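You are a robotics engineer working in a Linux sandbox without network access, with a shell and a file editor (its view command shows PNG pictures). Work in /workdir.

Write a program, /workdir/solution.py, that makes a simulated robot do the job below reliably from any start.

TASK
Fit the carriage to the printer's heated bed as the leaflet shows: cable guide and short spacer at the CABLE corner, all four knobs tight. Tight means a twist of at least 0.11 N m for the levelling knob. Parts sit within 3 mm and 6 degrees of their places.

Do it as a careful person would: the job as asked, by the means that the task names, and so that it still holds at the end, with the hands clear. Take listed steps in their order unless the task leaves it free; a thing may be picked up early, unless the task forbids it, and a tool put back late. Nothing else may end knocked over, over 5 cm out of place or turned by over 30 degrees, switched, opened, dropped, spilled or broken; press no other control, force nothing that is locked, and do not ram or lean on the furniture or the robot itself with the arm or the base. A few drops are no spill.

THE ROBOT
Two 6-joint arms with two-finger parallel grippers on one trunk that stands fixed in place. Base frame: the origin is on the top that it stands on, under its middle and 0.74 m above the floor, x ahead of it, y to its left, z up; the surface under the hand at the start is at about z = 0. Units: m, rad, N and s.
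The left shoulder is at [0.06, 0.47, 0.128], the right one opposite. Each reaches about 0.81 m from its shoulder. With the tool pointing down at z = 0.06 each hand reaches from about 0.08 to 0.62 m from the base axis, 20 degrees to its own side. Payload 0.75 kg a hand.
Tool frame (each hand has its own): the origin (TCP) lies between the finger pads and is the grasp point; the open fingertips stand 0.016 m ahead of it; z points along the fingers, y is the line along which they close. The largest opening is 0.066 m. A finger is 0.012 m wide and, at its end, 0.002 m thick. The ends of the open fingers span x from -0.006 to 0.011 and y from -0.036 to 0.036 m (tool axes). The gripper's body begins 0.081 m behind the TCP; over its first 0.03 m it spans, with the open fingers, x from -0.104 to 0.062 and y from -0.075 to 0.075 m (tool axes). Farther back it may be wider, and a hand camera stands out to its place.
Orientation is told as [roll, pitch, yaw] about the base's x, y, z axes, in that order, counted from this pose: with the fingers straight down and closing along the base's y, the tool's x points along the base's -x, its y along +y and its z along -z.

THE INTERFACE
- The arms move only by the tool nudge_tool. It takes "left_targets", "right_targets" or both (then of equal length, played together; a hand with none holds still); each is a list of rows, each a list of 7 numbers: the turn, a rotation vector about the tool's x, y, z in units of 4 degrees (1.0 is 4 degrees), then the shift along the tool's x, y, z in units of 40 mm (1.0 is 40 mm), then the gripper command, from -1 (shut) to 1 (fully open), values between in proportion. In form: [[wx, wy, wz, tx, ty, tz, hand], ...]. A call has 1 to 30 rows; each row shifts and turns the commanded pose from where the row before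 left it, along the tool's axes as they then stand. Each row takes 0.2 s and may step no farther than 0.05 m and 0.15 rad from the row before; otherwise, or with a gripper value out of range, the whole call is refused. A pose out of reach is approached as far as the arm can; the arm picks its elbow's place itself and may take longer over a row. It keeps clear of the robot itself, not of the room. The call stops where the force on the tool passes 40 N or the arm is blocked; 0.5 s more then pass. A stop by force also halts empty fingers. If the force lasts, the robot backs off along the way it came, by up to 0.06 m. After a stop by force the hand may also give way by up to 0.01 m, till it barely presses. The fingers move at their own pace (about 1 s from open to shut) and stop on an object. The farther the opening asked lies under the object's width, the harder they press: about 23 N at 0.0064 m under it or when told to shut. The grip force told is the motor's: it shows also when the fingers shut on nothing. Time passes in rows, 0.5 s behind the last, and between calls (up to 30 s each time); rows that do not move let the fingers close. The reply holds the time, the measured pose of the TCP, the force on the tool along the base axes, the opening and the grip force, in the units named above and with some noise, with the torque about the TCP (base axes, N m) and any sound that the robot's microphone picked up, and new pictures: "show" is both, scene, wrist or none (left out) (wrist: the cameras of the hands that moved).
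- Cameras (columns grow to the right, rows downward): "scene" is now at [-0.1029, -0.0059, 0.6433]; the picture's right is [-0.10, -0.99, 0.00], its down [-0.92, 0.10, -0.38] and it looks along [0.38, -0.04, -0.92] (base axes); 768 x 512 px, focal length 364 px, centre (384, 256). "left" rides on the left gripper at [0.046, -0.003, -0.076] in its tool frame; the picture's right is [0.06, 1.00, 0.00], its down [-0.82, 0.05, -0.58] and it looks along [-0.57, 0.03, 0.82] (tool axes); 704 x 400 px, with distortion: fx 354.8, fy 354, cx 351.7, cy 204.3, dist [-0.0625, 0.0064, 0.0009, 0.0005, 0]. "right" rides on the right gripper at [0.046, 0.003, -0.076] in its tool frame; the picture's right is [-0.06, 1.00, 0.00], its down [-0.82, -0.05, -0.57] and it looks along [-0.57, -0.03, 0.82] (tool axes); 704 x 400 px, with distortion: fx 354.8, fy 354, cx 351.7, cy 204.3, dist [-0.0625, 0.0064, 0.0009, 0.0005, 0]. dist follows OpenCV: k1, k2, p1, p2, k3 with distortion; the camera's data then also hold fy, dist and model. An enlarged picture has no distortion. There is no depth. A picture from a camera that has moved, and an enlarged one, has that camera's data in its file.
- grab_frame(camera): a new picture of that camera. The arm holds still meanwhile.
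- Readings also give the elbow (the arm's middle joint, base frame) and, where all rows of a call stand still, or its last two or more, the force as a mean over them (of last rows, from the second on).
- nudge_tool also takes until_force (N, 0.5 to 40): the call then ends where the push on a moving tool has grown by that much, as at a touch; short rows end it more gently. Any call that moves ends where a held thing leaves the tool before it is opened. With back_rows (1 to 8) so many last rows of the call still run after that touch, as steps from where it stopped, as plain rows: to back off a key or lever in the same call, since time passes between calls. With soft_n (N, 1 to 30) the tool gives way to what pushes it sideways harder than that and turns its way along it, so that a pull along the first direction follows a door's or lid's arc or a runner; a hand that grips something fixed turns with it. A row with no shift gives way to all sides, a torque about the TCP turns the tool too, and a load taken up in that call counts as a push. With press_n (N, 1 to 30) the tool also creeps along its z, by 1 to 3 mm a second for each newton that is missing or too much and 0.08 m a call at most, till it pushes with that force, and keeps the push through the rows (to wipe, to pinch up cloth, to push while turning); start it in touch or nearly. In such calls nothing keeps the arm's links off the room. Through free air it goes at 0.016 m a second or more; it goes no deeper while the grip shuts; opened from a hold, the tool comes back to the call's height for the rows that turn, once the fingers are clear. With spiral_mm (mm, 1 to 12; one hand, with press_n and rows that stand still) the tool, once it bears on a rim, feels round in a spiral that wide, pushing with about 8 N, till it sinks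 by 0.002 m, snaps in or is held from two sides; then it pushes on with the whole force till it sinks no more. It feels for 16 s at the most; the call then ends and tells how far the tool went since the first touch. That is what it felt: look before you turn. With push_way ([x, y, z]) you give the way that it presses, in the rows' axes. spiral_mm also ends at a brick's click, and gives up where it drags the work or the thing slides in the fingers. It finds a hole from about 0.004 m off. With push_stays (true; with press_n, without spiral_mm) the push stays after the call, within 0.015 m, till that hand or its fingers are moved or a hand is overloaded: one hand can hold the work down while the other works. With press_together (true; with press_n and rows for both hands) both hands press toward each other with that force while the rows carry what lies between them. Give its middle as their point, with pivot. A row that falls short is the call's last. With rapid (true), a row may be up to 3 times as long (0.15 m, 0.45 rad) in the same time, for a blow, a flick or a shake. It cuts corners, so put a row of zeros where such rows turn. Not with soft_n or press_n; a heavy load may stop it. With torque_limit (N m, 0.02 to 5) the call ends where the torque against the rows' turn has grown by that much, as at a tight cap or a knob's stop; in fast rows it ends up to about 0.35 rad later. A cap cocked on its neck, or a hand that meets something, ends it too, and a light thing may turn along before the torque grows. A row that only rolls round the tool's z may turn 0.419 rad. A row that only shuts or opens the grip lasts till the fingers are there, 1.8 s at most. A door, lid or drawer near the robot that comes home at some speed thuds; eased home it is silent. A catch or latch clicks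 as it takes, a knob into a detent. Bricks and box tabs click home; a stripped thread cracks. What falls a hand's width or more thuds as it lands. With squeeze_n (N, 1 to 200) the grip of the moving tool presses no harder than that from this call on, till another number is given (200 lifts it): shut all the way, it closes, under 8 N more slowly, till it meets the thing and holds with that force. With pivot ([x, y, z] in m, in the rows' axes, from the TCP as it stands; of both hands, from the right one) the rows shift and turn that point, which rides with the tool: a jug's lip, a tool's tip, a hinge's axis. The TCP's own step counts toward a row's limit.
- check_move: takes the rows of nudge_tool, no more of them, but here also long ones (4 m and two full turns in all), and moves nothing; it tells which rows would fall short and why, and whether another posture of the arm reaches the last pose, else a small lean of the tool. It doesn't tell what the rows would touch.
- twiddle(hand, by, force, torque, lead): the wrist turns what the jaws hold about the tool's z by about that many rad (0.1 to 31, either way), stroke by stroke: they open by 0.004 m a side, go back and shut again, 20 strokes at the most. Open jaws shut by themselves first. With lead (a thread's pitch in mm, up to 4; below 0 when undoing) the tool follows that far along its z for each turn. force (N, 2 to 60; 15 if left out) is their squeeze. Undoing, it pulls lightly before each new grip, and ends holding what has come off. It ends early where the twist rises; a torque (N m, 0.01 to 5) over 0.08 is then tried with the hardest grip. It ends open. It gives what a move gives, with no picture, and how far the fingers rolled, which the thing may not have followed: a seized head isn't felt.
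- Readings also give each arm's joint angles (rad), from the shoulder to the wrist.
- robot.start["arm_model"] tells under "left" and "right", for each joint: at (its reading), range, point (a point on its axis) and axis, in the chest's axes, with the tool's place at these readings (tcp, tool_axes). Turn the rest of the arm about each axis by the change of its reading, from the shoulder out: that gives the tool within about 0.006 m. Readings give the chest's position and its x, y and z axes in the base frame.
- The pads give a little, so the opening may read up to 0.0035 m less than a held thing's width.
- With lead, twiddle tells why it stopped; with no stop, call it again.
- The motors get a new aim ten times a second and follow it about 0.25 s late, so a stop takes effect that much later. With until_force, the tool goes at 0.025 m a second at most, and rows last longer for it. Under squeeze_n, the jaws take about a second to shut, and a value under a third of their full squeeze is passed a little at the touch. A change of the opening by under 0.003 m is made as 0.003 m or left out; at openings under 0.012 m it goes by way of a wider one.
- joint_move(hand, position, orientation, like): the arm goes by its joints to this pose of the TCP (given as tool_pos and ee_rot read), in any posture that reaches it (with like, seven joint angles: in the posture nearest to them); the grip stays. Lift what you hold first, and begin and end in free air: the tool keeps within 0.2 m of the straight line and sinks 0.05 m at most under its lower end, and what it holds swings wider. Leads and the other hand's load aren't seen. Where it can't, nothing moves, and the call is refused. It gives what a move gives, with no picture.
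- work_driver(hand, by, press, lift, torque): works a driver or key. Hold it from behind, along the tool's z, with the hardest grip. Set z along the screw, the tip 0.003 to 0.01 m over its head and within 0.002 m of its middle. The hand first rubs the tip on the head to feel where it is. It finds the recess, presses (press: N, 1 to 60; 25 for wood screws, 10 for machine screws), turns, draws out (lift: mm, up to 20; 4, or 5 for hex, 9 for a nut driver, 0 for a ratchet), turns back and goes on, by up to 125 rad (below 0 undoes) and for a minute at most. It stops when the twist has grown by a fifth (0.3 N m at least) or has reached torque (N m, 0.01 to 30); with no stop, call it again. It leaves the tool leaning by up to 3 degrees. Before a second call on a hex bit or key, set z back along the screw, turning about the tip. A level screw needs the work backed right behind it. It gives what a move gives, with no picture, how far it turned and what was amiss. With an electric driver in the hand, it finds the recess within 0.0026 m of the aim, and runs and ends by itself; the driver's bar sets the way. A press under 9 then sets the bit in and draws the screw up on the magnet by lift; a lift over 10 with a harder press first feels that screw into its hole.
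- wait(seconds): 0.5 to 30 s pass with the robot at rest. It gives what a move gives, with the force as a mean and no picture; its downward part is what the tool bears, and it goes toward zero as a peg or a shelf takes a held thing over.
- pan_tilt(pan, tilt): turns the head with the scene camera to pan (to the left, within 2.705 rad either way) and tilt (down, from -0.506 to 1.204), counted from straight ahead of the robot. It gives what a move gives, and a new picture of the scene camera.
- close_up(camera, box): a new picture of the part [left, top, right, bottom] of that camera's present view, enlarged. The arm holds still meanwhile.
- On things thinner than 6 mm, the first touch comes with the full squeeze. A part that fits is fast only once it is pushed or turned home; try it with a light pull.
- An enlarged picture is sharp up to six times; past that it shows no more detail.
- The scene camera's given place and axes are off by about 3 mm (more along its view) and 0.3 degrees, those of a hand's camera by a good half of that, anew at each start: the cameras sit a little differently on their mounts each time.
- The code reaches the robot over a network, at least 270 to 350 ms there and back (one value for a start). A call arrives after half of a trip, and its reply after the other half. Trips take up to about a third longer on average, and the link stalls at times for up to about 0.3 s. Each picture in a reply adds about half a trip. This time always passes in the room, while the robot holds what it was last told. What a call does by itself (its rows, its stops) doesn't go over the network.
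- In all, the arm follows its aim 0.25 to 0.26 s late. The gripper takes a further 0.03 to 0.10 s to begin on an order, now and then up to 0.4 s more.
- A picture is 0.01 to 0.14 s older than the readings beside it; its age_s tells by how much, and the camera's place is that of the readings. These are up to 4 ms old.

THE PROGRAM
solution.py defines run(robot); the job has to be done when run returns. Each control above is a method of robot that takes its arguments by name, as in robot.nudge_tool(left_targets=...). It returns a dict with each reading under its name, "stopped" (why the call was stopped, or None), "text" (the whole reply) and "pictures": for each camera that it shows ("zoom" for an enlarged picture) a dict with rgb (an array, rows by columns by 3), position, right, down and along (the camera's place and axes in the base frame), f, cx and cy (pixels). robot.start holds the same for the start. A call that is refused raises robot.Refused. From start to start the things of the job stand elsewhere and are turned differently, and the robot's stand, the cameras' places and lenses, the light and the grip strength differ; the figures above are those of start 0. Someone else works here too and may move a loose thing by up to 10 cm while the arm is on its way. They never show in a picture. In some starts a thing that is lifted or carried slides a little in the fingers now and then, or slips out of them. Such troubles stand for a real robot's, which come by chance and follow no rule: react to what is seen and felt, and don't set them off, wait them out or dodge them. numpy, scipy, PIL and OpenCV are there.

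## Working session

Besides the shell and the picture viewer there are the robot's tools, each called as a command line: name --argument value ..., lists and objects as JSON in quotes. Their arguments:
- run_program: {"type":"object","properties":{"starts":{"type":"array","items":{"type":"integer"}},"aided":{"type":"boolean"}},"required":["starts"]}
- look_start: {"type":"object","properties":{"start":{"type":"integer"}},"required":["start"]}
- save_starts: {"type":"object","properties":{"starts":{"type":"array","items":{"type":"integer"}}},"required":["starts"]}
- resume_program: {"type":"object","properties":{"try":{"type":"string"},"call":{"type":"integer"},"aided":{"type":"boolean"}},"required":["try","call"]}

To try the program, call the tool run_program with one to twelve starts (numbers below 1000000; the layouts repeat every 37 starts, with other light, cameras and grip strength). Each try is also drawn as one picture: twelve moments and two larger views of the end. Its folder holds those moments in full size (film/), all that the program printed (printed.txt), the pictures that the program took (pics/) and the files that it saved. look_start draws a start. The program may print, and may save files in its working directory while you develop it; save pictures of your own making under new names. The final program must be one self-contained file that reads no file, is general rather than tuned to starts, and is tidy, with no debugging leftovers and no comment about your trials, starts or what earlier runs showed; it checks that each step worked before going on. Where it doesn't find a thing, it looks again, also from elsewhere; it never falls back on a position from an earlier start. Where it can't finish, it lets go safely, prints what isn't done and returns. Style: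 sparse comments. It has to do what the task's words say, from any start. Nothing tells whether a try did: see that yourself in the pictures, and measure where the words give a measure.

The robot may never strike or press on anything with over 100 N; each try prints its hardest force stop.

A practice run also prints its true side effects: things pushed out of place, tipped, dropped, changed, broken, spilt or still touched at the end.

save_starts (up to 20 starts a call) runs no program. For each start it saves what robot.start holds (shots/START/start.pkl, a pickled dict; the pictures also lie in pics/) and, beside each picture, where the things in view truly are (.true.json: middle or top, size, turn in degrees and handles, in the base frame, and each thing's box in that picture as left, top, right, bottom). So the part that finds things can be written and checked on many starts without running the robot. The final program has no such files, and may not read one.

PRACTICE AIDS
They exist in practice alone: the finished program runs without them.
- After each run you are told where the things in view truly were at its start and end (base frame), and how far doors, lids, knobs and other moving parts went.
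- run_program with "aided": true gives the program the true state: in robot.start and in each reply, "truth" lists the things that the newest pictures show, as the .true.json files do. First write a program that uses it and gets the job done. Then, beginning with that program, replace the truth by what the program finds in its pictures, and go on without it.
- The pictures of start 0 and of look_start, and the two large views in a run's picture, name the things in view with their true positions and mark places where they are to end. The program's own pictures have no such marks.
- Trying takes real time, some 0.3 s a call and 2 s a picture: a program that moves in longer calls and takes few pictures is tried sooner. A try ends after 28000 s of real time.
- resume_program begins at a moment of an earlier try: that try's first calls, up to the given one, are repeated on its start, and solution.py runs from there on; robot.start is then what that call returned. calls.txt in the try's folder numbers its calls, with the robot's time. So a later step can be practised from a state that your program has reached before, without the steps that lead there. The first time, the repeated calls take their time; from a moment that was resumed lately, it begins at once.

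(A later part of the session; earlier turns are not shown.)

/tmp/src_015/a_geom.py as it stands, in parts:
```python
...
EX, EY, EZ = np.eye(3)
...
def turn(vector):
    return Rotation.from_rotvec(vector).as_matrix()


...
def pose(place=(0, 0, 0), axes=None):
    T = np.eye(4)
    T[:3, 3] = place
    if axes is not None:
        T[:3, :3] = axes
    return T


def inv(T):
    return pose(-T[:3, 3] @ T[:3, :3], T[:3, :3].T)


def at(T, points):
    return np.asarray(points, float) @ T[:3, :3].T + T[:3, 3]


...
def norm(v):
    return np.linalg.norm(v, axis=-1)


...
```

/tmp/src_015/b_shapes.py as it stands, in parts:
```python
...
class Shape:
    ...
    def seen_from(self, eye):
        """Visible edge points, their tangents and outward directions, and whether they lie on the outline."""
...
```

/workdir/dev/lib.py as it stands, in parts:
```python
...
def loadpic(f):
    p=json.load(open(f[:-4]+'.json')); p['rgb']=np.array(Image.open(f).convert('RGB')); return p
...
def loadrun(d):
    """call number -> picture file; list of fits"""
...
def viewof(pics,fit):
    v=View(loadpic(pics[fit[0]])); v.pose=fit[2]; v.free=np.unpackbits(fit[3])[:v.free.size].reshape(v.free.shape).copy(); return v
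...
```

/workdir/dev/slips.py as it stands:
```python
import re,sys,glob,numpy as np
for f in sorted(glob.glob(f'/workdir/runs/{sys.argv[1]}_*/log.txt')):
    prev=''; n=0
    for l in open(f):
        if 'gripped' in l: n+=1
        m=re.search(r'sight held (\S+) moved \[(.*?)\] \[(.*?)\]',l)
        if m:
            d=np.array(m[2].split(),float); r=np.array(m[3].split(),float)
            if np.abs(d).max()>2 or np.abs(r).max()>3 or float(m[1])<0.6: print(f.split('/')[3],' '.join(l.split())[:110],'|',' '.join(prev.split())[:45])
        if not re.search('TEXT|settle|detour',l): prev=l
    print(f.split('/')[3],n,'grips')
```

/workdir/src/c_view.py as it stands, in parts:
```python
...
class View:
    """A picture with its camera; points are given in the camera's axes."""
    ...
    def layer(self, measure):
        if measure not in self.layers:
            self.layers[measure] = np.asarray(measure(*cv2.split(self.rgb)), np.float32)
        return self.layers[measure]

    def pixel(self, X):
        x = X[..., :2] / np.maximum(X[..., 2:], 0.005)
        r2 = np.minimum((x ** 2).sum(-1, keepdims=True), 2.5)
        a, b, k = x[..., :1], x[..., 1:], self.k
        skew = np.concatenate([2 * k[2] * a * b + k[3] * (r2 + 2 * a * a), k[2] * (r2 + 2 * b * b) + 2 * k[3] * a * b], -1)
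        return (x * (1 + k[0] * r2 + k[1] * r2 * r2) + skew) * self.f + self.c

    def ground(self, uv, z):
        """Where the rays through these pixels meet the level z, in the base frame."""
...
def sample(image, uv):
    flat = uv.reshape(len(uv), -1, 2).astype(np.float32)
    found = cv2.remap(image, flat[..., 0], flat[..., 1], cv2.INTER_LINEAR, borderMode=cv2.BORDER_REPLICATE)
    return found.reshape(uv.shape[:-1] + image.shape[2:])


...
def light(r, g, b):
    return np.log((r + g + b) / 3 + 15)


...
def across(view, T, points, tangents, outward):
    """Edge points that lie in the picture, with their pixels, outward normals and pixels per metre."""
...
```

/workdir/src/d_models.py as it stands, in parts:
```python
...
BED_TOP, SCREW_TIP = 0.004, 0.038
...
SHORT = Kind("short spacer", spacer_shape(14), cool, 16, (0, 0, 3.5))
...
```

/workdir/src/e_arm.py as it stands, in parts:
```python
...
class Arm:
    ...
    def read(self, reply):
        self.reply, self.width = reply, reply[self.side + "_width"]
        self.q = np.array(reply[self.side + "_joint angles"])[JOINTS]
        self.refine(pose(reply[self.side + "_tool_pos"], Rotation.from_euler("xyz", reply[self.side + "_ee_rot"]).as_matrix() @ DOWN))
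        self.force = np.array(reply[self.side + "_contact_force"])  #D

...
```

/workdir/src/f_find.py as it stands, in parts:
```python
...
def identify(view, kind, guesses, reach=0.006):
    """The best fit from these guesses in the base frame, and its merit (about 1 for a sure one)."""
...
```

```bash
cd /workdir/dev && cat > g5.py <<'E'
exec(open('/workdir/dev/lib.py').read())
import re
def slope(r, g, b):
    image = cv2.GaussianBlur(light(r, g, b), (0, 0), 1.2)
    return np.dstack([cv2.Sobel(image, cv2.CV_32F, 1, 0), cv2.Sobel(image, cv2.CV_32F, 0, 1)]) / 8
def scan(view, kind, T, reach):
    local = inv(view.pose) @ T
    points, _, normal, _ = across(view, local, *kind.face.seen_from(inv(local)[:3, 3])[:3])
    if len(points) < 40: return 0, T
    steps = np.arange(-reach, reach, 0.0007)
    shifts = np.stack(np.meshgrid(steps, steps, [0]), -1).reshape(-1, 1, 3)
    uv = view.pixel(at(inv(view.pose), at(T, points) + shifts))
    found = sample(view.layer(slope), uv)
    score = (sample(view.free, uv) * ((found * normal).sum(-1) ** 2 - 0.5 * norm(found) ** 2) / (norm(found) ** 2 + EPS ** 2)).mean(1) * 2
    return score.max(), pose(shifts[score.argmax(), 0]) @ T
def bedof(run,call):
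    for l in open(f'/workdir/runs/{run}/log.txt'):
        m=re.match(r'\[(\d+) \d+\] bed \[(.*?)\]',l)
        if m and int(m[1])==call:
            x=np.array(m[2].split(),float); return pose([x[0],x[1],0],turn(EZ*x[5]))
if __name__=='__main__':
  for EPS in (0.004,0.01):
    print('EPS',EPS)
    for run,call in [('016_start14',130),('016_start14',9),('016_start10',100),('016_start19',None),('016_start1',None),('016_start5',None),('016_start18',None),('016_start4',None),('016_start9',301)]:
        pics,fits=loadrun(run)
        if call is None or bedof(run,call) is None: call=[int(m[1]) for l in open(f'/workdir/runs/{run}/log.txt') if (m:=re.match(r'\[(\d+) \d+\] bed \[',l))][0]
        v=View(loadpic(pics[call])); B=bedof(run,call); t0=time.time()
        r=sorted((scan(v,SHORT,pose(at(B,[x,y,BED_TOP])),0.036) for x in(-.065,0,.065) for y in(-.065,0,.065)),key=lambda s:-s[0])
        print(run,call,[(round(float(s),2),np.round(at(inv(B),T[:3,3])[:2]*1e3).tolist(),round(float(identify(v,SHORT,[T],0.002)[1]),2)) for s,T in r[:3]],round(time.time()-t0,1))
    pics,fits=loadrun('016_start14')
    for f in fits:
        if f[0] in(125,183,189):
            v=viewof(pics,f); c=v.ground(v.size/2,0.012); s,T=scan(v,SHORT,pose([c[0],c[1],0.004]),0.025); print(f[0],round(s,2),T[:3,3],identify(v,SHORT,[T],0.003)[1])
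E
python3 g5.py
```

```text
EPS 0.004
016_start14 130 [(0.82, [1.0, -82.0], 0.74), (0.44, [-39.0, 86.0], 0.41), (0.44, [-28.0, 87.0], 0.43)] 2.1
016_start14 6 [(0.52, [-66.0, 65.0], 0.64), (0.45, [-39.0, 87.0], 0.42), (0.39, [-68.0, -86.0], 0.5)] 2.1
016_start10 100 [(0.54, [-74.0, 71.0], 0.7), (0.4, [82.0, -92.0], 0.55), (0.39, [73.0, 82.0], 0.49)] 2.1
016_start19 6 [(0.5, [-73.0, 77.0], 0.69), (0.41, [-68.0, -86.0], 0.49), (0.4, [87.0, -86.0], 0.45)] 2.1
016_start1 6 [(0.41, [-36.0, -67.0], 0.62), (0.4, [53.0, -48.0], 0.48), (0.37, [-36.0, -67.0], 0.57)] 2.1
016_start5 6 [(0.41, [-86.0, -21.0], 0.46), (0.4, [69.0, -38.0], 0.55), (0.39, [-64.0, 71.0], 0.51)] 2.0
016_start18 6 [(0.42, [38.0, -77.0], 0.49), (0.41, [-85.0, -83.0], 0.36), (0.39, [94.0, 80.0], 0.5)] 2.1
016_start4 6 [(0.42, [-29.0, -47.0], 0.46), (0.41, [-29.0, -47.0], 0.46), (0.38, [-95.0, 34.0], 0.37)] 2.1
016_start9 301 [(0.63, [71.0, -75.0], 0.71), (0.6, [71.0, 75.0], 0.67), (0.59, [-79.0, 74.0], 0.75)] 2.2
125 0.96 [ 0.341 -0.002  0.004] 0.88
183 0.97 [ 0.341 -0.002  0.004] 0.7986577181208053
189 0.84 [ 0.341 -0.002  0.004] 0.8590604026845637
EPS 0.01
016_start14 130 [(0.81, [1.0, -82.0], 0.74), (0.44, [-39.0, 86.0], 0.41), (0.43, [-39.0, 87.0], 0.4)] 2.3
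016_start14 6 [(0.51, [-66.0, 65.0], 0.64), (0.43, [-39.0, 87.0], 0.41), (0.34, [79.0, 76.0], 0.63)] 2.2
016_start10 100 [(0.53, [-74.0, 71.0], 0.7), (0.39, [82.0, -92.0], 0.55), (0.37, [73.0, 82.0], 0.49)] 2.2
016_start19 6 [(0.48, [-73.0, 77.0], 0.69), (0.38, [-36.0, 87.0], 0.39), (0.37, [-68.0, -86.0], 0.49)] 2.1
016_start1 6 [(0.35, [-36.0, -67.0], 0.62), (0.34, [-70.0, 76.0], 0.55), (0.32, [-36.0, -67.0], 0.57)] 2.1
016_start5 6 [(0.4, [-64.0, 71.0], 0.51), (0.34, [23.0, -85.0], 0.6), (0.31, [96.0, 73.0], 0.42)] 2.3
016_start18 6 [(0.37, [-69.0, 67.0], 0.63), (0.37, [40.0, -77.0], 0.56), (0.34, [94.0, 80.0], 0.5)] 2.0
016_start4 6 [(0.35, [-83.0, 73.0], 0.5), (0.33, [-40.0, -68.0], 0.49), (0.32, [-24.0, -80.0], 0.45)] 2.1
016_start9 301 [(0.61, [71.0, -75.0], 0.71), (0.59, [71.0, 75.0], 0.67), (0.58, [-79.0, 74.0], 0.75)] 2.1
125 0.92 [ 0.341 -0.002  0.004] 0.88
183 0.95 [ 0.341 -0.002  0.004] 0.7986577181208053
189 0.77 [ 0.341 -0.002  0.004] 0.8590604026845637
```

```bash
cd /workdir && for k in "short spacer" "long spacer" "cable guide" "knob" "carriage"; do echo "$k head: $(cat runs/01[256]*/log.txt | grep "\] $k at" | awk '$NF>0.55{printf "%.2f\n", int($NF*20)/20}' | sort | uniq -c | awk '{printf "%s:%s ", $2,$1}')"; echo "   spot: $(cat runs/01[56]*/log.txt | grep "spot $k" | sed "s/.*spot $k //" | awk '{printf "%.2f\n", int($1*20)/20}' | sort | uniq -c | awk '{printf "%s:%s ", $2,$1}')"; done; python3 dev/slips.py 016 | grep -v grips | cut -c1-150; grep -h "TEXT" runs/016*/log.txt | grep -v "torque grew\|force on the tool" | sed 's/.*TEXT//' | sed -E 's/[0-9.]+/N/g' | cut -c1-130 | sort | uniq -c | sort -rn | head -5; grep -h "entry" runs/016*/log.txt | awk '{k=$4=="cable"||$5=="spacer"?$4:$4; for(i=4;i<NF;i++) if($i=="short" && $(i+1)+0==$(i+1)) s=$(i+1); a[k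]=a[k]" "s} END{for(k in a) print k, a[k]}'
```

```text
short spacer head: 0.55:52 0.60:36 0.65:20 0.70:9 0.75:10 0.80:1 0.85:5 0.90:42 0.95:4 
   spot: 0.60:2 0.65:4 0.70:1 0.75:1 0.80:9 0.85:8 0.90:4 0.95:4 1.00:4 
long spacer head: 0.90:4 0.95:70 1.00:198 
   spot: 0.75:1 0.80:7 0.85:26 0.90:12 0.95:4 1.00:40 1.05:3 
cable guide head: 0.65:2 0.70:2 0.75:2 0.80:2 0.85:9 0.90:8 0.95:13 1.00:3 
   spot: 0.60:1 0.70:1 0.75:1 0.80:13 0.85:39 0.90:16 1.00:7 1.05:8 
knob head: 0.55:12 0.60:13 0.65:14 0.70:8 0.75:3 0.80:3 0.90:1 0.95:3 1.00:105 1.05:479 
   spot: 0.75:10 0.80:83 0.85:199 0.90:12 0.95:31 1.00:48 
carriage head: 0.80:1 0.85:7 0.90:7 0.95:14 1.00:2 
   spot: 0.65:1 0.70:4 0.75:6 0.80:5 0.85:3 0.90:6 1.00:7 
016_start10 [48 108] sight held 0.77 moved [-0.09 -0.2 3.44] [ 0.66 -2.7 0.33] width 0.0171 | [46 102] sight held 0.79 moved [-0.29 0.24 0.
016_start14 [234 464] sight held 0.78 moved [-1.8 -0.46 1.37] [2.4 4.19 4.26] width 0.0131 | [232 462] gripped 0.0131 held [ 2.02 0. 15.93
016_start14 [785 1572] sight held 0.80 moved [ 1.73 -0. -1.39] [0.25 7.14 0.03] width 0.0377 | [782 1569] entry knob short 4.8 at [-0.89 3.0
016_start19 [40 92] sight held 0.83 moved [-1.48 -0.04 4.17] [ 0.56 -2.06 -0.14] width 0.0171 | [37 83] sight held 0.75 moved [-0.15 0.13 0.4
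016_start9 [233 446] sight held 0.90 moved [ 0.73 0.02 -0.64] [-0.06 6.08 -0.12] width 0.0145 | [230 443] entry long spacer short 29.8 at [-0
carriage  -0.1 0.8 -0.4 0.5 -0.8
long  30.0 0.2 1.0 -0.4 -0.7 0.4 0.1 0.7 -0.3 -0.9 30.5 0.4 0.4 -0.1 29.6 -0.3 -0.3 0.7 0.5 29.8 29.8 1.4 0.1
short  -0.2 -1.2 0.5 0.2 0.1 27.5 26.9 0.2 0.5 0.2
knob  1.2 0.7 0.8 -0.3 0.2 -0.4 1.1 4.8 -1.0 0.4 0.3 0.2 4.4 -1.3 0.6 0.0 0.5 0.7 -0.6
cable  0.5 0.3 29.8 0.4 0.1 0.4 -0.0 -0.1 0.1
```

```bash
cd /workdir && wc -l src/*.py && cat src/a_geom.py src/b_shapes.py
```

```text
   89 src/a_geom.py
   69 src/b_shapes.py
  195 src/c_view.py
  155 src/d_models.py
  284 src/e_arm.py
  126 src/f_find.py
  554 src/g_job.py
   93 src/z_dev.py
 1565 total
"""Fits the cable guide, the spacers, the carriage and the levelling knobs to a printer's heated bed."""
from itertools import groupby

import cv2
import numpy as np
from scipy.optimize import least_squares
from scipy.spatial.transform import Rotation

cv2.setNumThreads(1)
MM = 0.001
EX, EY, EZ = np.eye(3)
DOWN = np.diag([-1.0, 1.0, -1.0])


class Trouble(Exception):
    """A step could not be done."""


# ---------------------------------------------------------------- poses

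def turn(vector):
    return Rotation.from_rotvec(vector).as_matrix()


def turn_of(matrix):
    return Rotation.from_matrix(matrix).as_rotvec()


def pose(place=(0, 0, 0), axes=None):
    T = np.eye(4)
    T[:3, 3] = place
    if axes is not None:
        T[:3, :3] = axes
    return T


def inv(T):
    return pose(-T[:3, 3] @ T[:3, :3], T[:3, :3].T)


def at(T, points):
    return np.asarray(points, float) @ T[:3, :3].T + T[:3, 3]


def nudged(T, twist):
    return T @ pose(twist[:3], turn(twist[3:]))


def twist_of(T):
    return np.r_[T[:3, 3], turn_of(T[:3, :3])]


def norm(v):
    return np.linalg.norm(v, axis=-1)


def unit(v):
    return v / (norm(v)[..., None] + 1e-12)


def angle(a, b):
    return np.arctan2(norm(np.cross(a, b)), np.dot(a, b))


def swing(a, b):
    """The smallest turn that takes direction a to direction b."""
    return turn(unit(np.cross(a, b)) * angle(a, b))


def heading(T):
    return np.arctan2(T[1, 0], T[0, 0])


def tilt(T):
    return angle(T[:3, 2], EZ)


def levelled(T, about=(0, 0, 0)):
    R = swing(T[:3, 2], EZ) @ T[:3, :3]
    return pose(at(T, about) - R @ about, R)


def above(T, height):
    return pose(EZ * height) @ T


def wrap(a, period=2 * np.pi):
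    return (a + period / 2) % period - period / 2


# ---------------------------------------------------------------- shapes (given in mm, origin under the bore)

def slab(outline, z0, z1):
    return [np.c_[outline, np.full(len(outline), z)] for z in (z0, z1)]


def box(x0, x1, y0, y1, z0, z1):
    return slab([[x0, y0], [x1, y0], [x1, y1], [x0, y1]], z0, z1)


def disc(radius, z0, z1, x=0, y=0, top=None, sides=36):
    a = np.linspace(0, 2 * np.pi, sides, endpoint=False)
    ring = np.c_[np.cos(a), np.sin(a), 0 * a]
    return [ring * radius + [x, y, z0], ring * (top or radius) + [x, y, z1]]


def circle(radius, z, x=0, y=0):
    return disc(radius, z, z, x, y, sides=20)[0]


class Shape:
    """A union of convex solids, each between a low and a high outline, with points along its edges and further rims."""

    def __init__(self, solids, rims=(), step=1.5):
        edges, planes, self.first, self.corners = [], [], [], []

        def edge(a, b, n1, n2, smooth=False):
            count = max(1, round(norm(b - a) / MM / step))
            edges.extend(np.r_[a + (b - a) * (k + 0.5) / count, unit(b - a), n1, n2, smooth] for k in range(count))

        for low, high in solids:
            low, high = low * MM, high * MM
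            normals = unit(np.cross(np.roll(low, -1, 0) - low, high - low) / MM ** 2)
            self.first.append(len(planes))
            self.corners.append(np.vstack([low, high]))
            planes += [np.r_[n, n @ p] for n, p in zip([*normals, EZ, -EZ], [*low, high[0], low[0]])]
            for i, n in enumerate(normals):
                j = (i + 1) % len(low)
                edge(high[i], high[j], n, EZ)
                edge(low[i], low[j], n, -EZ)
                edge(low[i], high[i], n, normals[i - 1], len(low) > 8)
        self.planes, edges = np.array(planes), np.array(edges)
        p, n1, n2 = edges[:, :3], edges[:, 6:9], edges[:, 9:12]
        edges = list(edges[np.minimum(self.distance(p + (0.5 * n1 - 0.15 * n2) * MM), self.distance(p + (0.5 * n2 - 0.15 * n1) * MM)) > 0])
        for rim in rims:
            for a, b in zip(rim * MM, np.roll(rim, -1, 0) * MM):
                edge(a, b, 2 * EZ, 2 * EZ)
        self.edges = np.array(edges)
        self.hull = np.vstack(self.corners)
        self.middle = (self.hull.min(0) + self.hull.max(0)) / 2
        self.radius = norm(self.hull - self.middle).max()

    def distance(self, points):
        return np.maximum.reduceat(points @ self.planes[:, :3].T - self.planes[:, 3], self.first, 1).min(1)

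    def seen_from(self, eye):
        """Visible edge points, their tangents and outward directions, and whether they lie on the outline."""
        p, t, n1, n2, smooth = np.split(self.edges, [3, 6, 9, 12], 1)
        f1, f2 = ((eye - p) * n1).sum(1) > 0, ((eye - p) * n2).sum(1) > 0
        keep = (f1 != f2) | (f1 & f2 & (smooth[:, 0] == 0))
        p, t, out = p[keep], t[keep], (n1 + n2)[keep]
        slope = (p + 0.28 * MM * out - eye) @ self.planes[:, :3].T + 1e-12
        reach = (self.planes[:, 3] - self.planes[:, :3] @ eye) / slope
        enter = np.maximum.reduceat(np.where(slope < 0, reach, -np.inf), self.first, 1)
        hit = enter < np.minimum.reduceat(np.where(slope > 0, reach, np.inf), self.first, 1)
        shown = ~(hit & (enter < 1)).any(1)
        return p[shown], t[shown], unit(out[shown]), ~hit.any(1)[shown]
```

```bash
cd /workdir && cat src/c_view.py src/d_models.py
```

```text
# ---------------------------------------------------------------- pictures

class View:
    """A picture with its camera; points are given in the camera's axes."""

    def __init__(self, picture):
        self.rgb = cv2.GaussianBlur(np.asarray(picture["rgb"], np.float32), (0, 0), 0.7)
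        axes = np.array([picture["right"], picture["down"], picture["along"]]).T
        self.pose = pose(picture["position"], turn(turn_of(axes)))
        self.f = np.array([picture["f"], picture.get("fy", picture["f"])])
        self.c = np.array([picture["cx"], picture["cy"]]) - 0.5
        self.k = np.array(picture.get("dist", np.zeros(5)), float)
        self.size = np.array(self.rgb.shape[1::-1])
        self.free = np.zeros(self.rgb.shape[:2], np.uint8)
        self.free[2:-2, 2:-2] = 1
        self.layers = {}

    def layer(self, measure):
        if measure not in self.layers:
            self.layers[measure] = np.asarray(measure(*cv2.split(self.rgb)), np.float32)
        return self.layers[measure]

    def pixel(self, X):
        x = X[..., :2] / np.maximum(X[..., 2:], 0.005)
        r2 = np.minimum((x ** 2).sum(-1, keepdims=True), 2.5)
        a, b, k = x[..., :1], x[..., 1:], self.k
        skew = np.concatenate([2 * k[2] * a * b + k[3] * (r2 + 2 * a * a), k[2] * (r2 + 2 * b * b) + 2 * k[3] * a * b], -1)
        return (x * (1 + k[0] * r2 + k[1] * r2 * r2) + skew) * self.f + self.c

    def ground(self, uv, z):
        """Where the rays through these pixels meet the level z, in the base frame."""
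        uv = np.asarray(uv, float)
        X = np.concatenate([(uv - self.c) / self.f, np.ones_like(uv[..., :1])], -1)
        for _ in range(6):
            X[..., :2] += (uv - self.pixel(X)) / self.f
        ray = X @ self.pose[:3, :3].T
        return self.pose[:3, 3] + ray * (z - self.pose[2, 3]) / np.minimum(ray[..., 2:], -0.05)

    def cover(self, T, shape, margin=0):
        """The pixels that a shape at T takes up."""
        mask = np.zeros_like(self.free)
        for corners in shape.corners:
            uv = np.clip(self.pixel(at(T, corners)), -2e4, 2e4)
            cv2.fillConvexPoly(mask, cv2.convexHull(np.round(uv).astype(np.int32)), 1)
        return cv2.dilate(mask, np.ones((2 * margin + 1,) * 2, np.uint8)) > 0

    def hide(self, T, shape, margin=7):
        self.free = self.free & ~self.cover(T, shape, margin)


def sample(image, uv):
    flat = uv.reshape(len(uv), -1, 2).astype(np.float32)
    found = cv2.remap(image, flat[..., 0], flat[..., 1], cv2.INTER_LINEAR, borderMode=cv2.BORDER_REPLICATE)
    return found.reshape(uv.shape[:-1] + image.shape[2:])


def ramp(value, low, high):
    return np.clip((value - low) / (high - low), 0, 1)


def light(r, g, b):
    return np.log((r + g + b) / 3 + 15)


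def colour(r, g, b):
    return np.dstack([r, g, b]) / 100


def cool(r, g, b):
    """1 on grey, blue or black things, 0 on wood."""
    return ramp((r - b) / (r + g + b + 60), 0.10, -0.015)


def steel(r, g, b):
    return cool(r, g, b) * ramp(b / np.median(b), 0.6, 0.9)


def teal(r, g, b):
    return ramp((g - r) / (r + g + 25), 0.06, 0.19)


def reddish(r, g, b):
    return ramp((r - g) / (r + g + 25), 0.12, 0.30)


# ---------------------------------------------------------------- fitting shapes to pictures

PLAY = [0.0005, 0.0005, 0.003]  # of the carriage on its screws, in x, y and yaw


def across(view, T, points, tangents, outward):
    """Edge points that lie in the picture, with their pixels, outward normals and pixels per metre."""
    X = at(T, points)
    uv = view.pixel(X)
    along = unit(view.pixel(at(T, points + tangents * 1e-4)) - uv)
    normal = np.c_[along[:, 1], -along[:, 0]]
    scale = ((view.pixel(at(T, points + outward * 1e-4)) - uv) * normal).sum(1) * 1e4
    keep = (X[:, 2] > 0.03) & (norm(X[:, :2]) < 1.45 * X[:, 2]) & ((uv > 0) & (uv < view.size - 1)).all(1)
    keep[keep] = view.free[uv[keep, 1].astype(int), uv[keep, 0].astype(int)] > 0
    return points[keep], uv[keep], (normal * np.where(scale < 0, -1, 1)[:, None])[keep], abs(scale[keep])


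def profiles(view, image, uv, normal, offsets, spread):
    line = uv[:, None] + normal[:, None] * offsets[..., None]
    side = np.c_[-normal[:, 1], normal[:, 0]][:, None] * spread
    return sum(sample(image, line + k * side) for k in (-1, 0, 1)) / 3, sample(view.free, line)


def find_edges(view, T, edges, measure, reach, width, least, ridge=False, innermost=False):
    """Rows of (point, normal, pixel found, weight) for steps down, ridges or, in colour, any steps."""
    points, uv, normal, _ = across(view, T, *edges)
    if not len(points):
        return np.zeros((0, 8))
    step = max(0.5, width / 4)
    half, span = round(width / step), int(reach / step) + 1
    values, free = profiles(view, view.layer(measure), uv, normal, np.arange(-span - half, span + half + 1) * step, 1.5)
    x = np.linspace(-2.2, 2.2, 2 * half + 1)
    kernel = (1 - 2 * x * x) * np.exp(-x * x) if ridge else -x * np.exp(-x * x / 2)
    kernel -= kernel.mean()
    windows = np.lib.stride_tricks.sliding_window_view
    answer = windows(values, len(x), axis=1) @ (kernel / kernel[kernel > 0].sum())
    answer = (norm(answer) if answer.ndim == 3 else answer) * windows(free, len(x), axis=1).min(2)
    peaks = answer[:, 1:-1] * (answer[:, 1:-1] >= answer[:, :-2]) * (answer[:, 1:-1] > answer[:, 2:])
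    if innermost:
        i = (peaks > np.maximum(least, 0.3 * peaks.max(1, keepdims=True))).argmax(1)
    else:
        i = (peaks / (1 + (np.arange(1 - span, span) / span) ** 2)).argmax(1)
    left, top, right = (answer[np.arange(len(i)), i + k] for k in range(3))
    shift = (i + 1 - span + 0.5 * (left - right) / np.minimum(left - 2 * top + right, -1e-9)) * step
    good = (top >= np.maximum(left, right)) & (np.minimum(left, right) > 0) & (top > least)
    return np.c_[points, normal, uv + normal * np.where(good, shift, 0)[:, None], good * np.minimum(top / least / 2, 1)]


def misses(view, T, rows):
    return ((rows[:, 5:7] - view.pixel(at(T, rows[:, :3]))) * rows[:, 3:5]).sum(1)


def agreement(view, T, rows, pixels):
    """The share of the edge points that were found where the pose puts them."""
    return ((abs(misses(view, T, rows)) < pixels) & (rows[:, 7] > 0)).sum() / (len(rows) + 5)


def adjust(view, T, rows, noise, guess, doubt, pivot, loose=0):
    """Robust pose from edge rows, held toward a guess that may be off by doubt (m, rad) about the pivot.

    The last rows, as many as loose, belong to a part with some play in the plane and are shifted by it."""
    stiff = np.diag(1 / np.r_[np.repeat(doubt, 3), PLAY] ** 2)
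    about, play = pose(pivot), np.zeros(3)
    flat = np.stack(np.broadcast_arrays(EX, EY, np.cross(EZ, rows[:, :3])), 2)
    flat[:len(rows) - loose] = 0
    for _ in range(3):
        X = at(T, rows[:, :3])
        uv = view.pixel(X)
        slope = np.stack([((view.pixel(X + e * 1e-5) - uv) * rows[:, 3:5]).sum(1) * 1e5 for e in np.eye(3)], 1)
        J = np.c_[slope, np.cross(X - pivot, slope), np.einsum("ij,ijk->ik", slope @ T[:3, :3], flat)]
        miss = ((rows[:, 5:7] - uv) * rows[:, 3:5]).sum(1)
        weight = rows[:, 7] / (noise * (1 + (miss / noise) ** 2)) ** 2
        off = np.r_[twist_of(inv(about) @ T @ inv(guess) @ about), play]
        change = np.linalg.solve(J.T @ (J * weight[:, None]) + stiff, J.T @ (weight * miss) - stiff @ off)
        T, play = nudged(about, change[:6]) @ inv(about) @ T, play + change[6:]
        rows[:, :3] += flat @ change[6:]
    return T


def fit_part(view, kind, guess, reach, doubt, tinted=True):
    """Pose of a part in the camera's axes, sought within reach (m) of the guess, and how well it agrees."""
    T, pivot = guess, at(guess, kind.face.middle)
    scale = view.f[0] / pivot[2]
    finest = max(3, 0.5 * MM * scale)
    for span in [s for s in reach * scale * 0.62 ** np.arange(8) if s > finest] + [finest, finest]:
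        *edges, outline = kind.face.seen_from(inv(T)[:3, 3])
        rim = [e[outline] for e in edges]
        coarse = span > 1.7 * finest
        if kind.face is not kind.shape:
            rows = find_edges(view, T, rim, colour, span, 2.5, 0.07, innermost=True)
        elif tinted:
            rows = find_edges(view, T, rim, kind.tint, span, max(3, span / 3), 0.2)
        else:
            rows = find_edges(view, T, edges, colour, span, max(3, span / 4), 0.07)
        if not coarse:
            rows[:, 7] *= 0.15 if kind.face is kind.shape else 1
            fine = find_edges(view, T, edges, colour, span, 2.5, 0.05)
            rows = np.vstack([rows, fine])
        T = adjust(view, T, rows, span / 3, guess, doubt, pivot)
    return T, agreement(view, T, fine, finest * 0.5)


def overlap(view, kind, T):
    """How well the part's colour fills its outline, and only that."""
    inside = view.cover(T, kind.shape)
    near = view.cover(T, kind.shape, round(4 * MM * view.f[0] / T[2, 3])) & (view.free > 0)
    tint = view.layer(kind.tint)[near]
    return tint[inside[near]].sum() / (np.maximum(tint, inside[near]).sum() + 1)


# ---------------------------------------------------------------- the things of the job

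class Kind:
    """A kind of part: its shape, its colour, the face whose edges are fitted, and how it is gripped."""

    def __init__(self, name, shape, tint, width, grip, face=None, period=0):
        self.name, self.shape, self.tint, self.face = name, shape, tint, face or shape
        self.width, self.grip, self.period = width * MM, np.array(grip) * MM, period

    def middle(self, T):
        return at(T, self.shape.middle)


def spacer_shape(height):
    solids = [disc(7.3, 0, 0.6, top=8), disc(8, 0.6, height - 0.9), disc(8, height - 0.9, height, top=7.3)]
    return Shape(solids, [circle(3.2, height), circle(2.4, height - 1.1)])


def carriage_shape():
    solids, rims = [box(-35.9, 35.9, -51.8, 51.8, 0, 4), box(-8.8, 8.8, -21.4, 21.4, 2, 19.5)], [box(-9.1, 9.1, -21.8, 21.8, 4, 4)[0]]
    for i, j in CORNERS:
        arm = np.array([[21.3, 51.8], [35.9, 34.7], [79.5, 69.3], [70.3, 80.9]]) * [i, j]
        wheel = dict(x=22.6 * i, y=39.1 * j, sides=24)
        solids += [slab(arm[::i * j], 0, 4), disc(9, 0, 4, 75 * i, 75 * j, sides=24),
                   disc(11.9, 10, 14, **wheel), disc(11.9, 14, 17.1, top=9, **wheel)]
        rims += [circle(3.5, 4, 75 * i, 75 * j), circle(3.5, 18.9, 22.6 * i, 39.1 * j)]
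    return Shape(solids, rims, 2.5)


CORNERS = [(-1, 1), (1, 1), (1, -1), (-1, -1)]  # in the bed's axes, the CABLE corner first
SCREWS = [np.array([i, j, 0]) * 0.075 for i, j in CORNERS]
BED_TOP, SCREW_TIP = 0.004, 0.038
STRIPE = 0.005335
BED = Shape([box(-100, 100, -100, 100, 0, 4)], step=50)
FITTINGS = Shape([box(-56, -30, 83, 102, 0, 14)] + [disc(3, 4, 39, 75 * i, 75 * j, sides=6) for i, j in CORNERS], step=50)
GUIDE = Kind("cable guide", Shape([disc(9, 0.1, 3.7), box(-8.9, 8.9, 5.1, 27, 0.1, 3.7), box(-8.9, 8.9, 25.7, 39.9, -3.9, 3.7),
                                   box(-8.9, -6.2, 14.2, 39.9, 3, 14.8), box(6.2, 8.9, 14.2, 39.9, 3, 14.8)], [circle(2.3, 3.6)]),
             teal, 18, (0, 21, 3), period=2 * np.pi)
SHORT = Kind("short spacer", spacer_shape(14), cool, 16, (0, 0, 3.5))
LONG = Kind("long spacer", spacer_shape(18), reddish, 16, (0, 0, 4.5))
CARRIAGE = Kind("carriage", carriage_shape(), cool, 18, (0, 0, 7.5), period=np.pi)
KNOB = Kind("knob", Shape([disc(19.6, 5.5, 14, top=19), disc(8, 0, 6)]), reddish, 40, (0, 0, 4),
            Shape([disc(18.8, 13.9, 14, sides=48)], [circle(2.05, 13.3), circle(2.8, 14)], 2.5))


def on_bed(x, y, outward):
    outward = np.broadcast_to(outward, (len(x), 3))
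    return np.c_[x, y, np.full(len(x), BED_TOP)], np.cross(EZ, outward), outward


def bed_rim():
    along = np.linspace(-0.098, 0.098, 80)
    sides = [[e @ turn(EZ * k * np.pi / 2) for e in on_bed(along, 0 * along + 0.1, EY)] for k in range(4)]
    return [np.vstack(e) for e in zip(*sides)]


def bed_stripes():
    x, y = (g.ravel() for g in np.meshgrid(-0.08765 + STRIPE * np.arange(34), np.linspace(-0.082, 0.082, 25)))
    plain = ~((abs(x) < 0.05) & (y < -0.052)) & ~((x < -0.045) & (y > 0.04))
    return on_bed(x[plain], y[plain], EX)


def bed_ring():
    out = disc(1, 0, 0, sides=40)[0]
    return on_bed(-0.0752 + 0.01545 * out[:, 0], 0.0752 + 0.01545 * out[:, 1], out)


RIM, STRIPES, RING = bed_rim(), bed_stripes(), bed_ring()
RIMS = [[e[abs(RIM[2][:, k]) > 0.5] for e in RIM] for k in (0, 1)]


def blue(r, g, b):
    return (b - r) / (np.median(r + g + b) / 3 + 20)


def find_stripes(view, T):
    points, uv, normal, scale = across(view, T, *STRIPES)
    period = scale * STRIPE
    if not len(points):
        return np.zeros((0, 8))
    s = np.linspace(-1, 1, 24, endpoint=False) + 1 / 24
    window = np.cos(s * np.pi / 2) ** 2 / 12
    values, free = profiles(view, view.layer(light), uv, normal, s * period[:, None], 3)
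    values = values - (values @ window)[:, None] - np.outer(values @ (window * s), s) / (window @ s ** 2)
    wave = values @ (window * np.exp(2j * np.pi * s))
    purity = 2 * abs(wave) ** 2 / (values ** 2 @ window + 1e-9)
    found = uv + normal * (np.angle(wave) / (2 * np.pi) * period)[:, None]
    return np.c_[points, normal, found, purity * (purity > 0.5)][(free.min(1) > 0) & (period > 6)]


def rim_contrast(view, T):
    inner, outer = (view.pixel(at(T, RIM[0] + side * RIM[2])) for side in (-0.007, 0.007))
    seen = sample(view.free, inner) & sample(view.free, outer)
    return (sample(view.layer(cool), inner) - sample(view.layer(cool), outer)) @ seen / (seen.sum() + 30)


def fit_bed(view, guess, reach, doubt, pivot, load=()):
    """Pose of the loaded bed in the camera's axes, and how well its rim in x and y, stripes, ring and carriage agree."""
    T, free = guess, view.free
    scale = view.f[0] / abs(inv(T)[2, 3])
    finest = max(2.5, 0.7 * MM * scale)
    for span in [s for s in reach * scale * 0.6 ** np.arange(9) if s > 1.3 * finest] + [1.3 * finest, finest, finest]:
        coarse, width = span > 1.3 * finest, max(3, span / 4)
        stripes = ring = carriage = np.zeros((0, 8))
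        for kind, seat in load[::-1]:
            if kind is CARRIAGE:
                carriage = find_edges(view, T @ seat, kind.shape.seen_from(inv(T @ seat)[:3, 3])[:3], colour, span, width, 0.05)
                carriage[:, :3] = at(seat, carriage[:, :3])
            view.hide(T @ seat, kind.shape, 6)
        if span < 3 * finest:
            view.hide(T, FITTINGS, 2)
        rims = [find_edges(view, T, rim, cool if coarse else blue, span, width, 0.2 if coarse else 0.08) for rim in RIMS]
        if not coarse:
            stripes, ring = find_stripes(view, T), find_edges(view, T, RING, light, span, max(3, 2.2 * MM * scale), 0.15, ridge=True)
        sets = rims + [stripes, ring, carriage]
        rows = np.vstack([rows * ([1] * 7 + [trust]) for rows, trust in zip(sets, (1, 1, 0.5, 1, 0.5))])
        rows[:, 7] /= 0.4 + (norm(at(T, rows[:, :3]) - pivot) / 0.115) ** 2
        T, view.free = adjust(view, T, rows, span / (2.5 if coarse else 4), guess, doubt, pivot, len(carriage)), free
    return T, np.array([agreement(view, T, part, finest * 0.5) for part in np.split(rows, np.cumsum([len(s) for s in sets[:-1]]))])


# ---------------------------------------------------------------- the fingers in a hand's camera

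TIP = 0.016  # how far the fingertips stand ahead of the TCP


def finger_outline():
    corners = np.array([[12.7, 46.3, -9.3], [8, 33.6, 16], [8, 33, 16], [-1.8, 33, 16], [-8.4, 33, -20.3]]) * MM
    runs = [(np.linspace(a, b, 12)[1:-1], unit(b - a), out)
            for a, b, out in zip(corners[[0, 2, 3]], corners[[1, 3, 4]], [EX, EZ, -EX])]
    half = [np.vstack([np.broadcast_to(run[k], (10, 3)) for run in runs]) for k in range(3)]
    return [np.vstack([e, e * [1, -1, 1]]) for e in half]


def dark(r, g, b):
    return -np.sqrt(r + g + b) / 10


def fit_mount(view, mount):
    """Where the camera sits on the open hand, from the outline of the fingertips."""
    T = guess = inv(mount)
    for span in (18, 12, 7, 4, 3, 3):
        rows = find_edges(view, T, finger_outline(), dark, span, 3, 0.1)
        T = adjust(view, T, rows, span / 3, guess, (0.003, 0.002), np.zeros(3))
    return inv(T), agreement(view, T, rows, 1)


def hide_fingers(view, mount, width):
    outline = np.array([[10, -0.5, 17.5], [-4, -0.5, 17.5], [-20, -0.5, -55], [-20, 90, -55], [23, 90, -40],
                        [21.5, 24, -40], [10, 2, 17.5]]) * MM + EY * width / 2
    for side in (1, -1):
        dense = np.vstack([np.linspace(a, b, 8) for a, b in zip(outline, np.roll(outline, -1, 0))]) * [1, side, 1]
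        cv2.fillPoly(view.free, [np.round(view.pixel(at(inv(mount), dense))).astype(np.int32)], 0)
```

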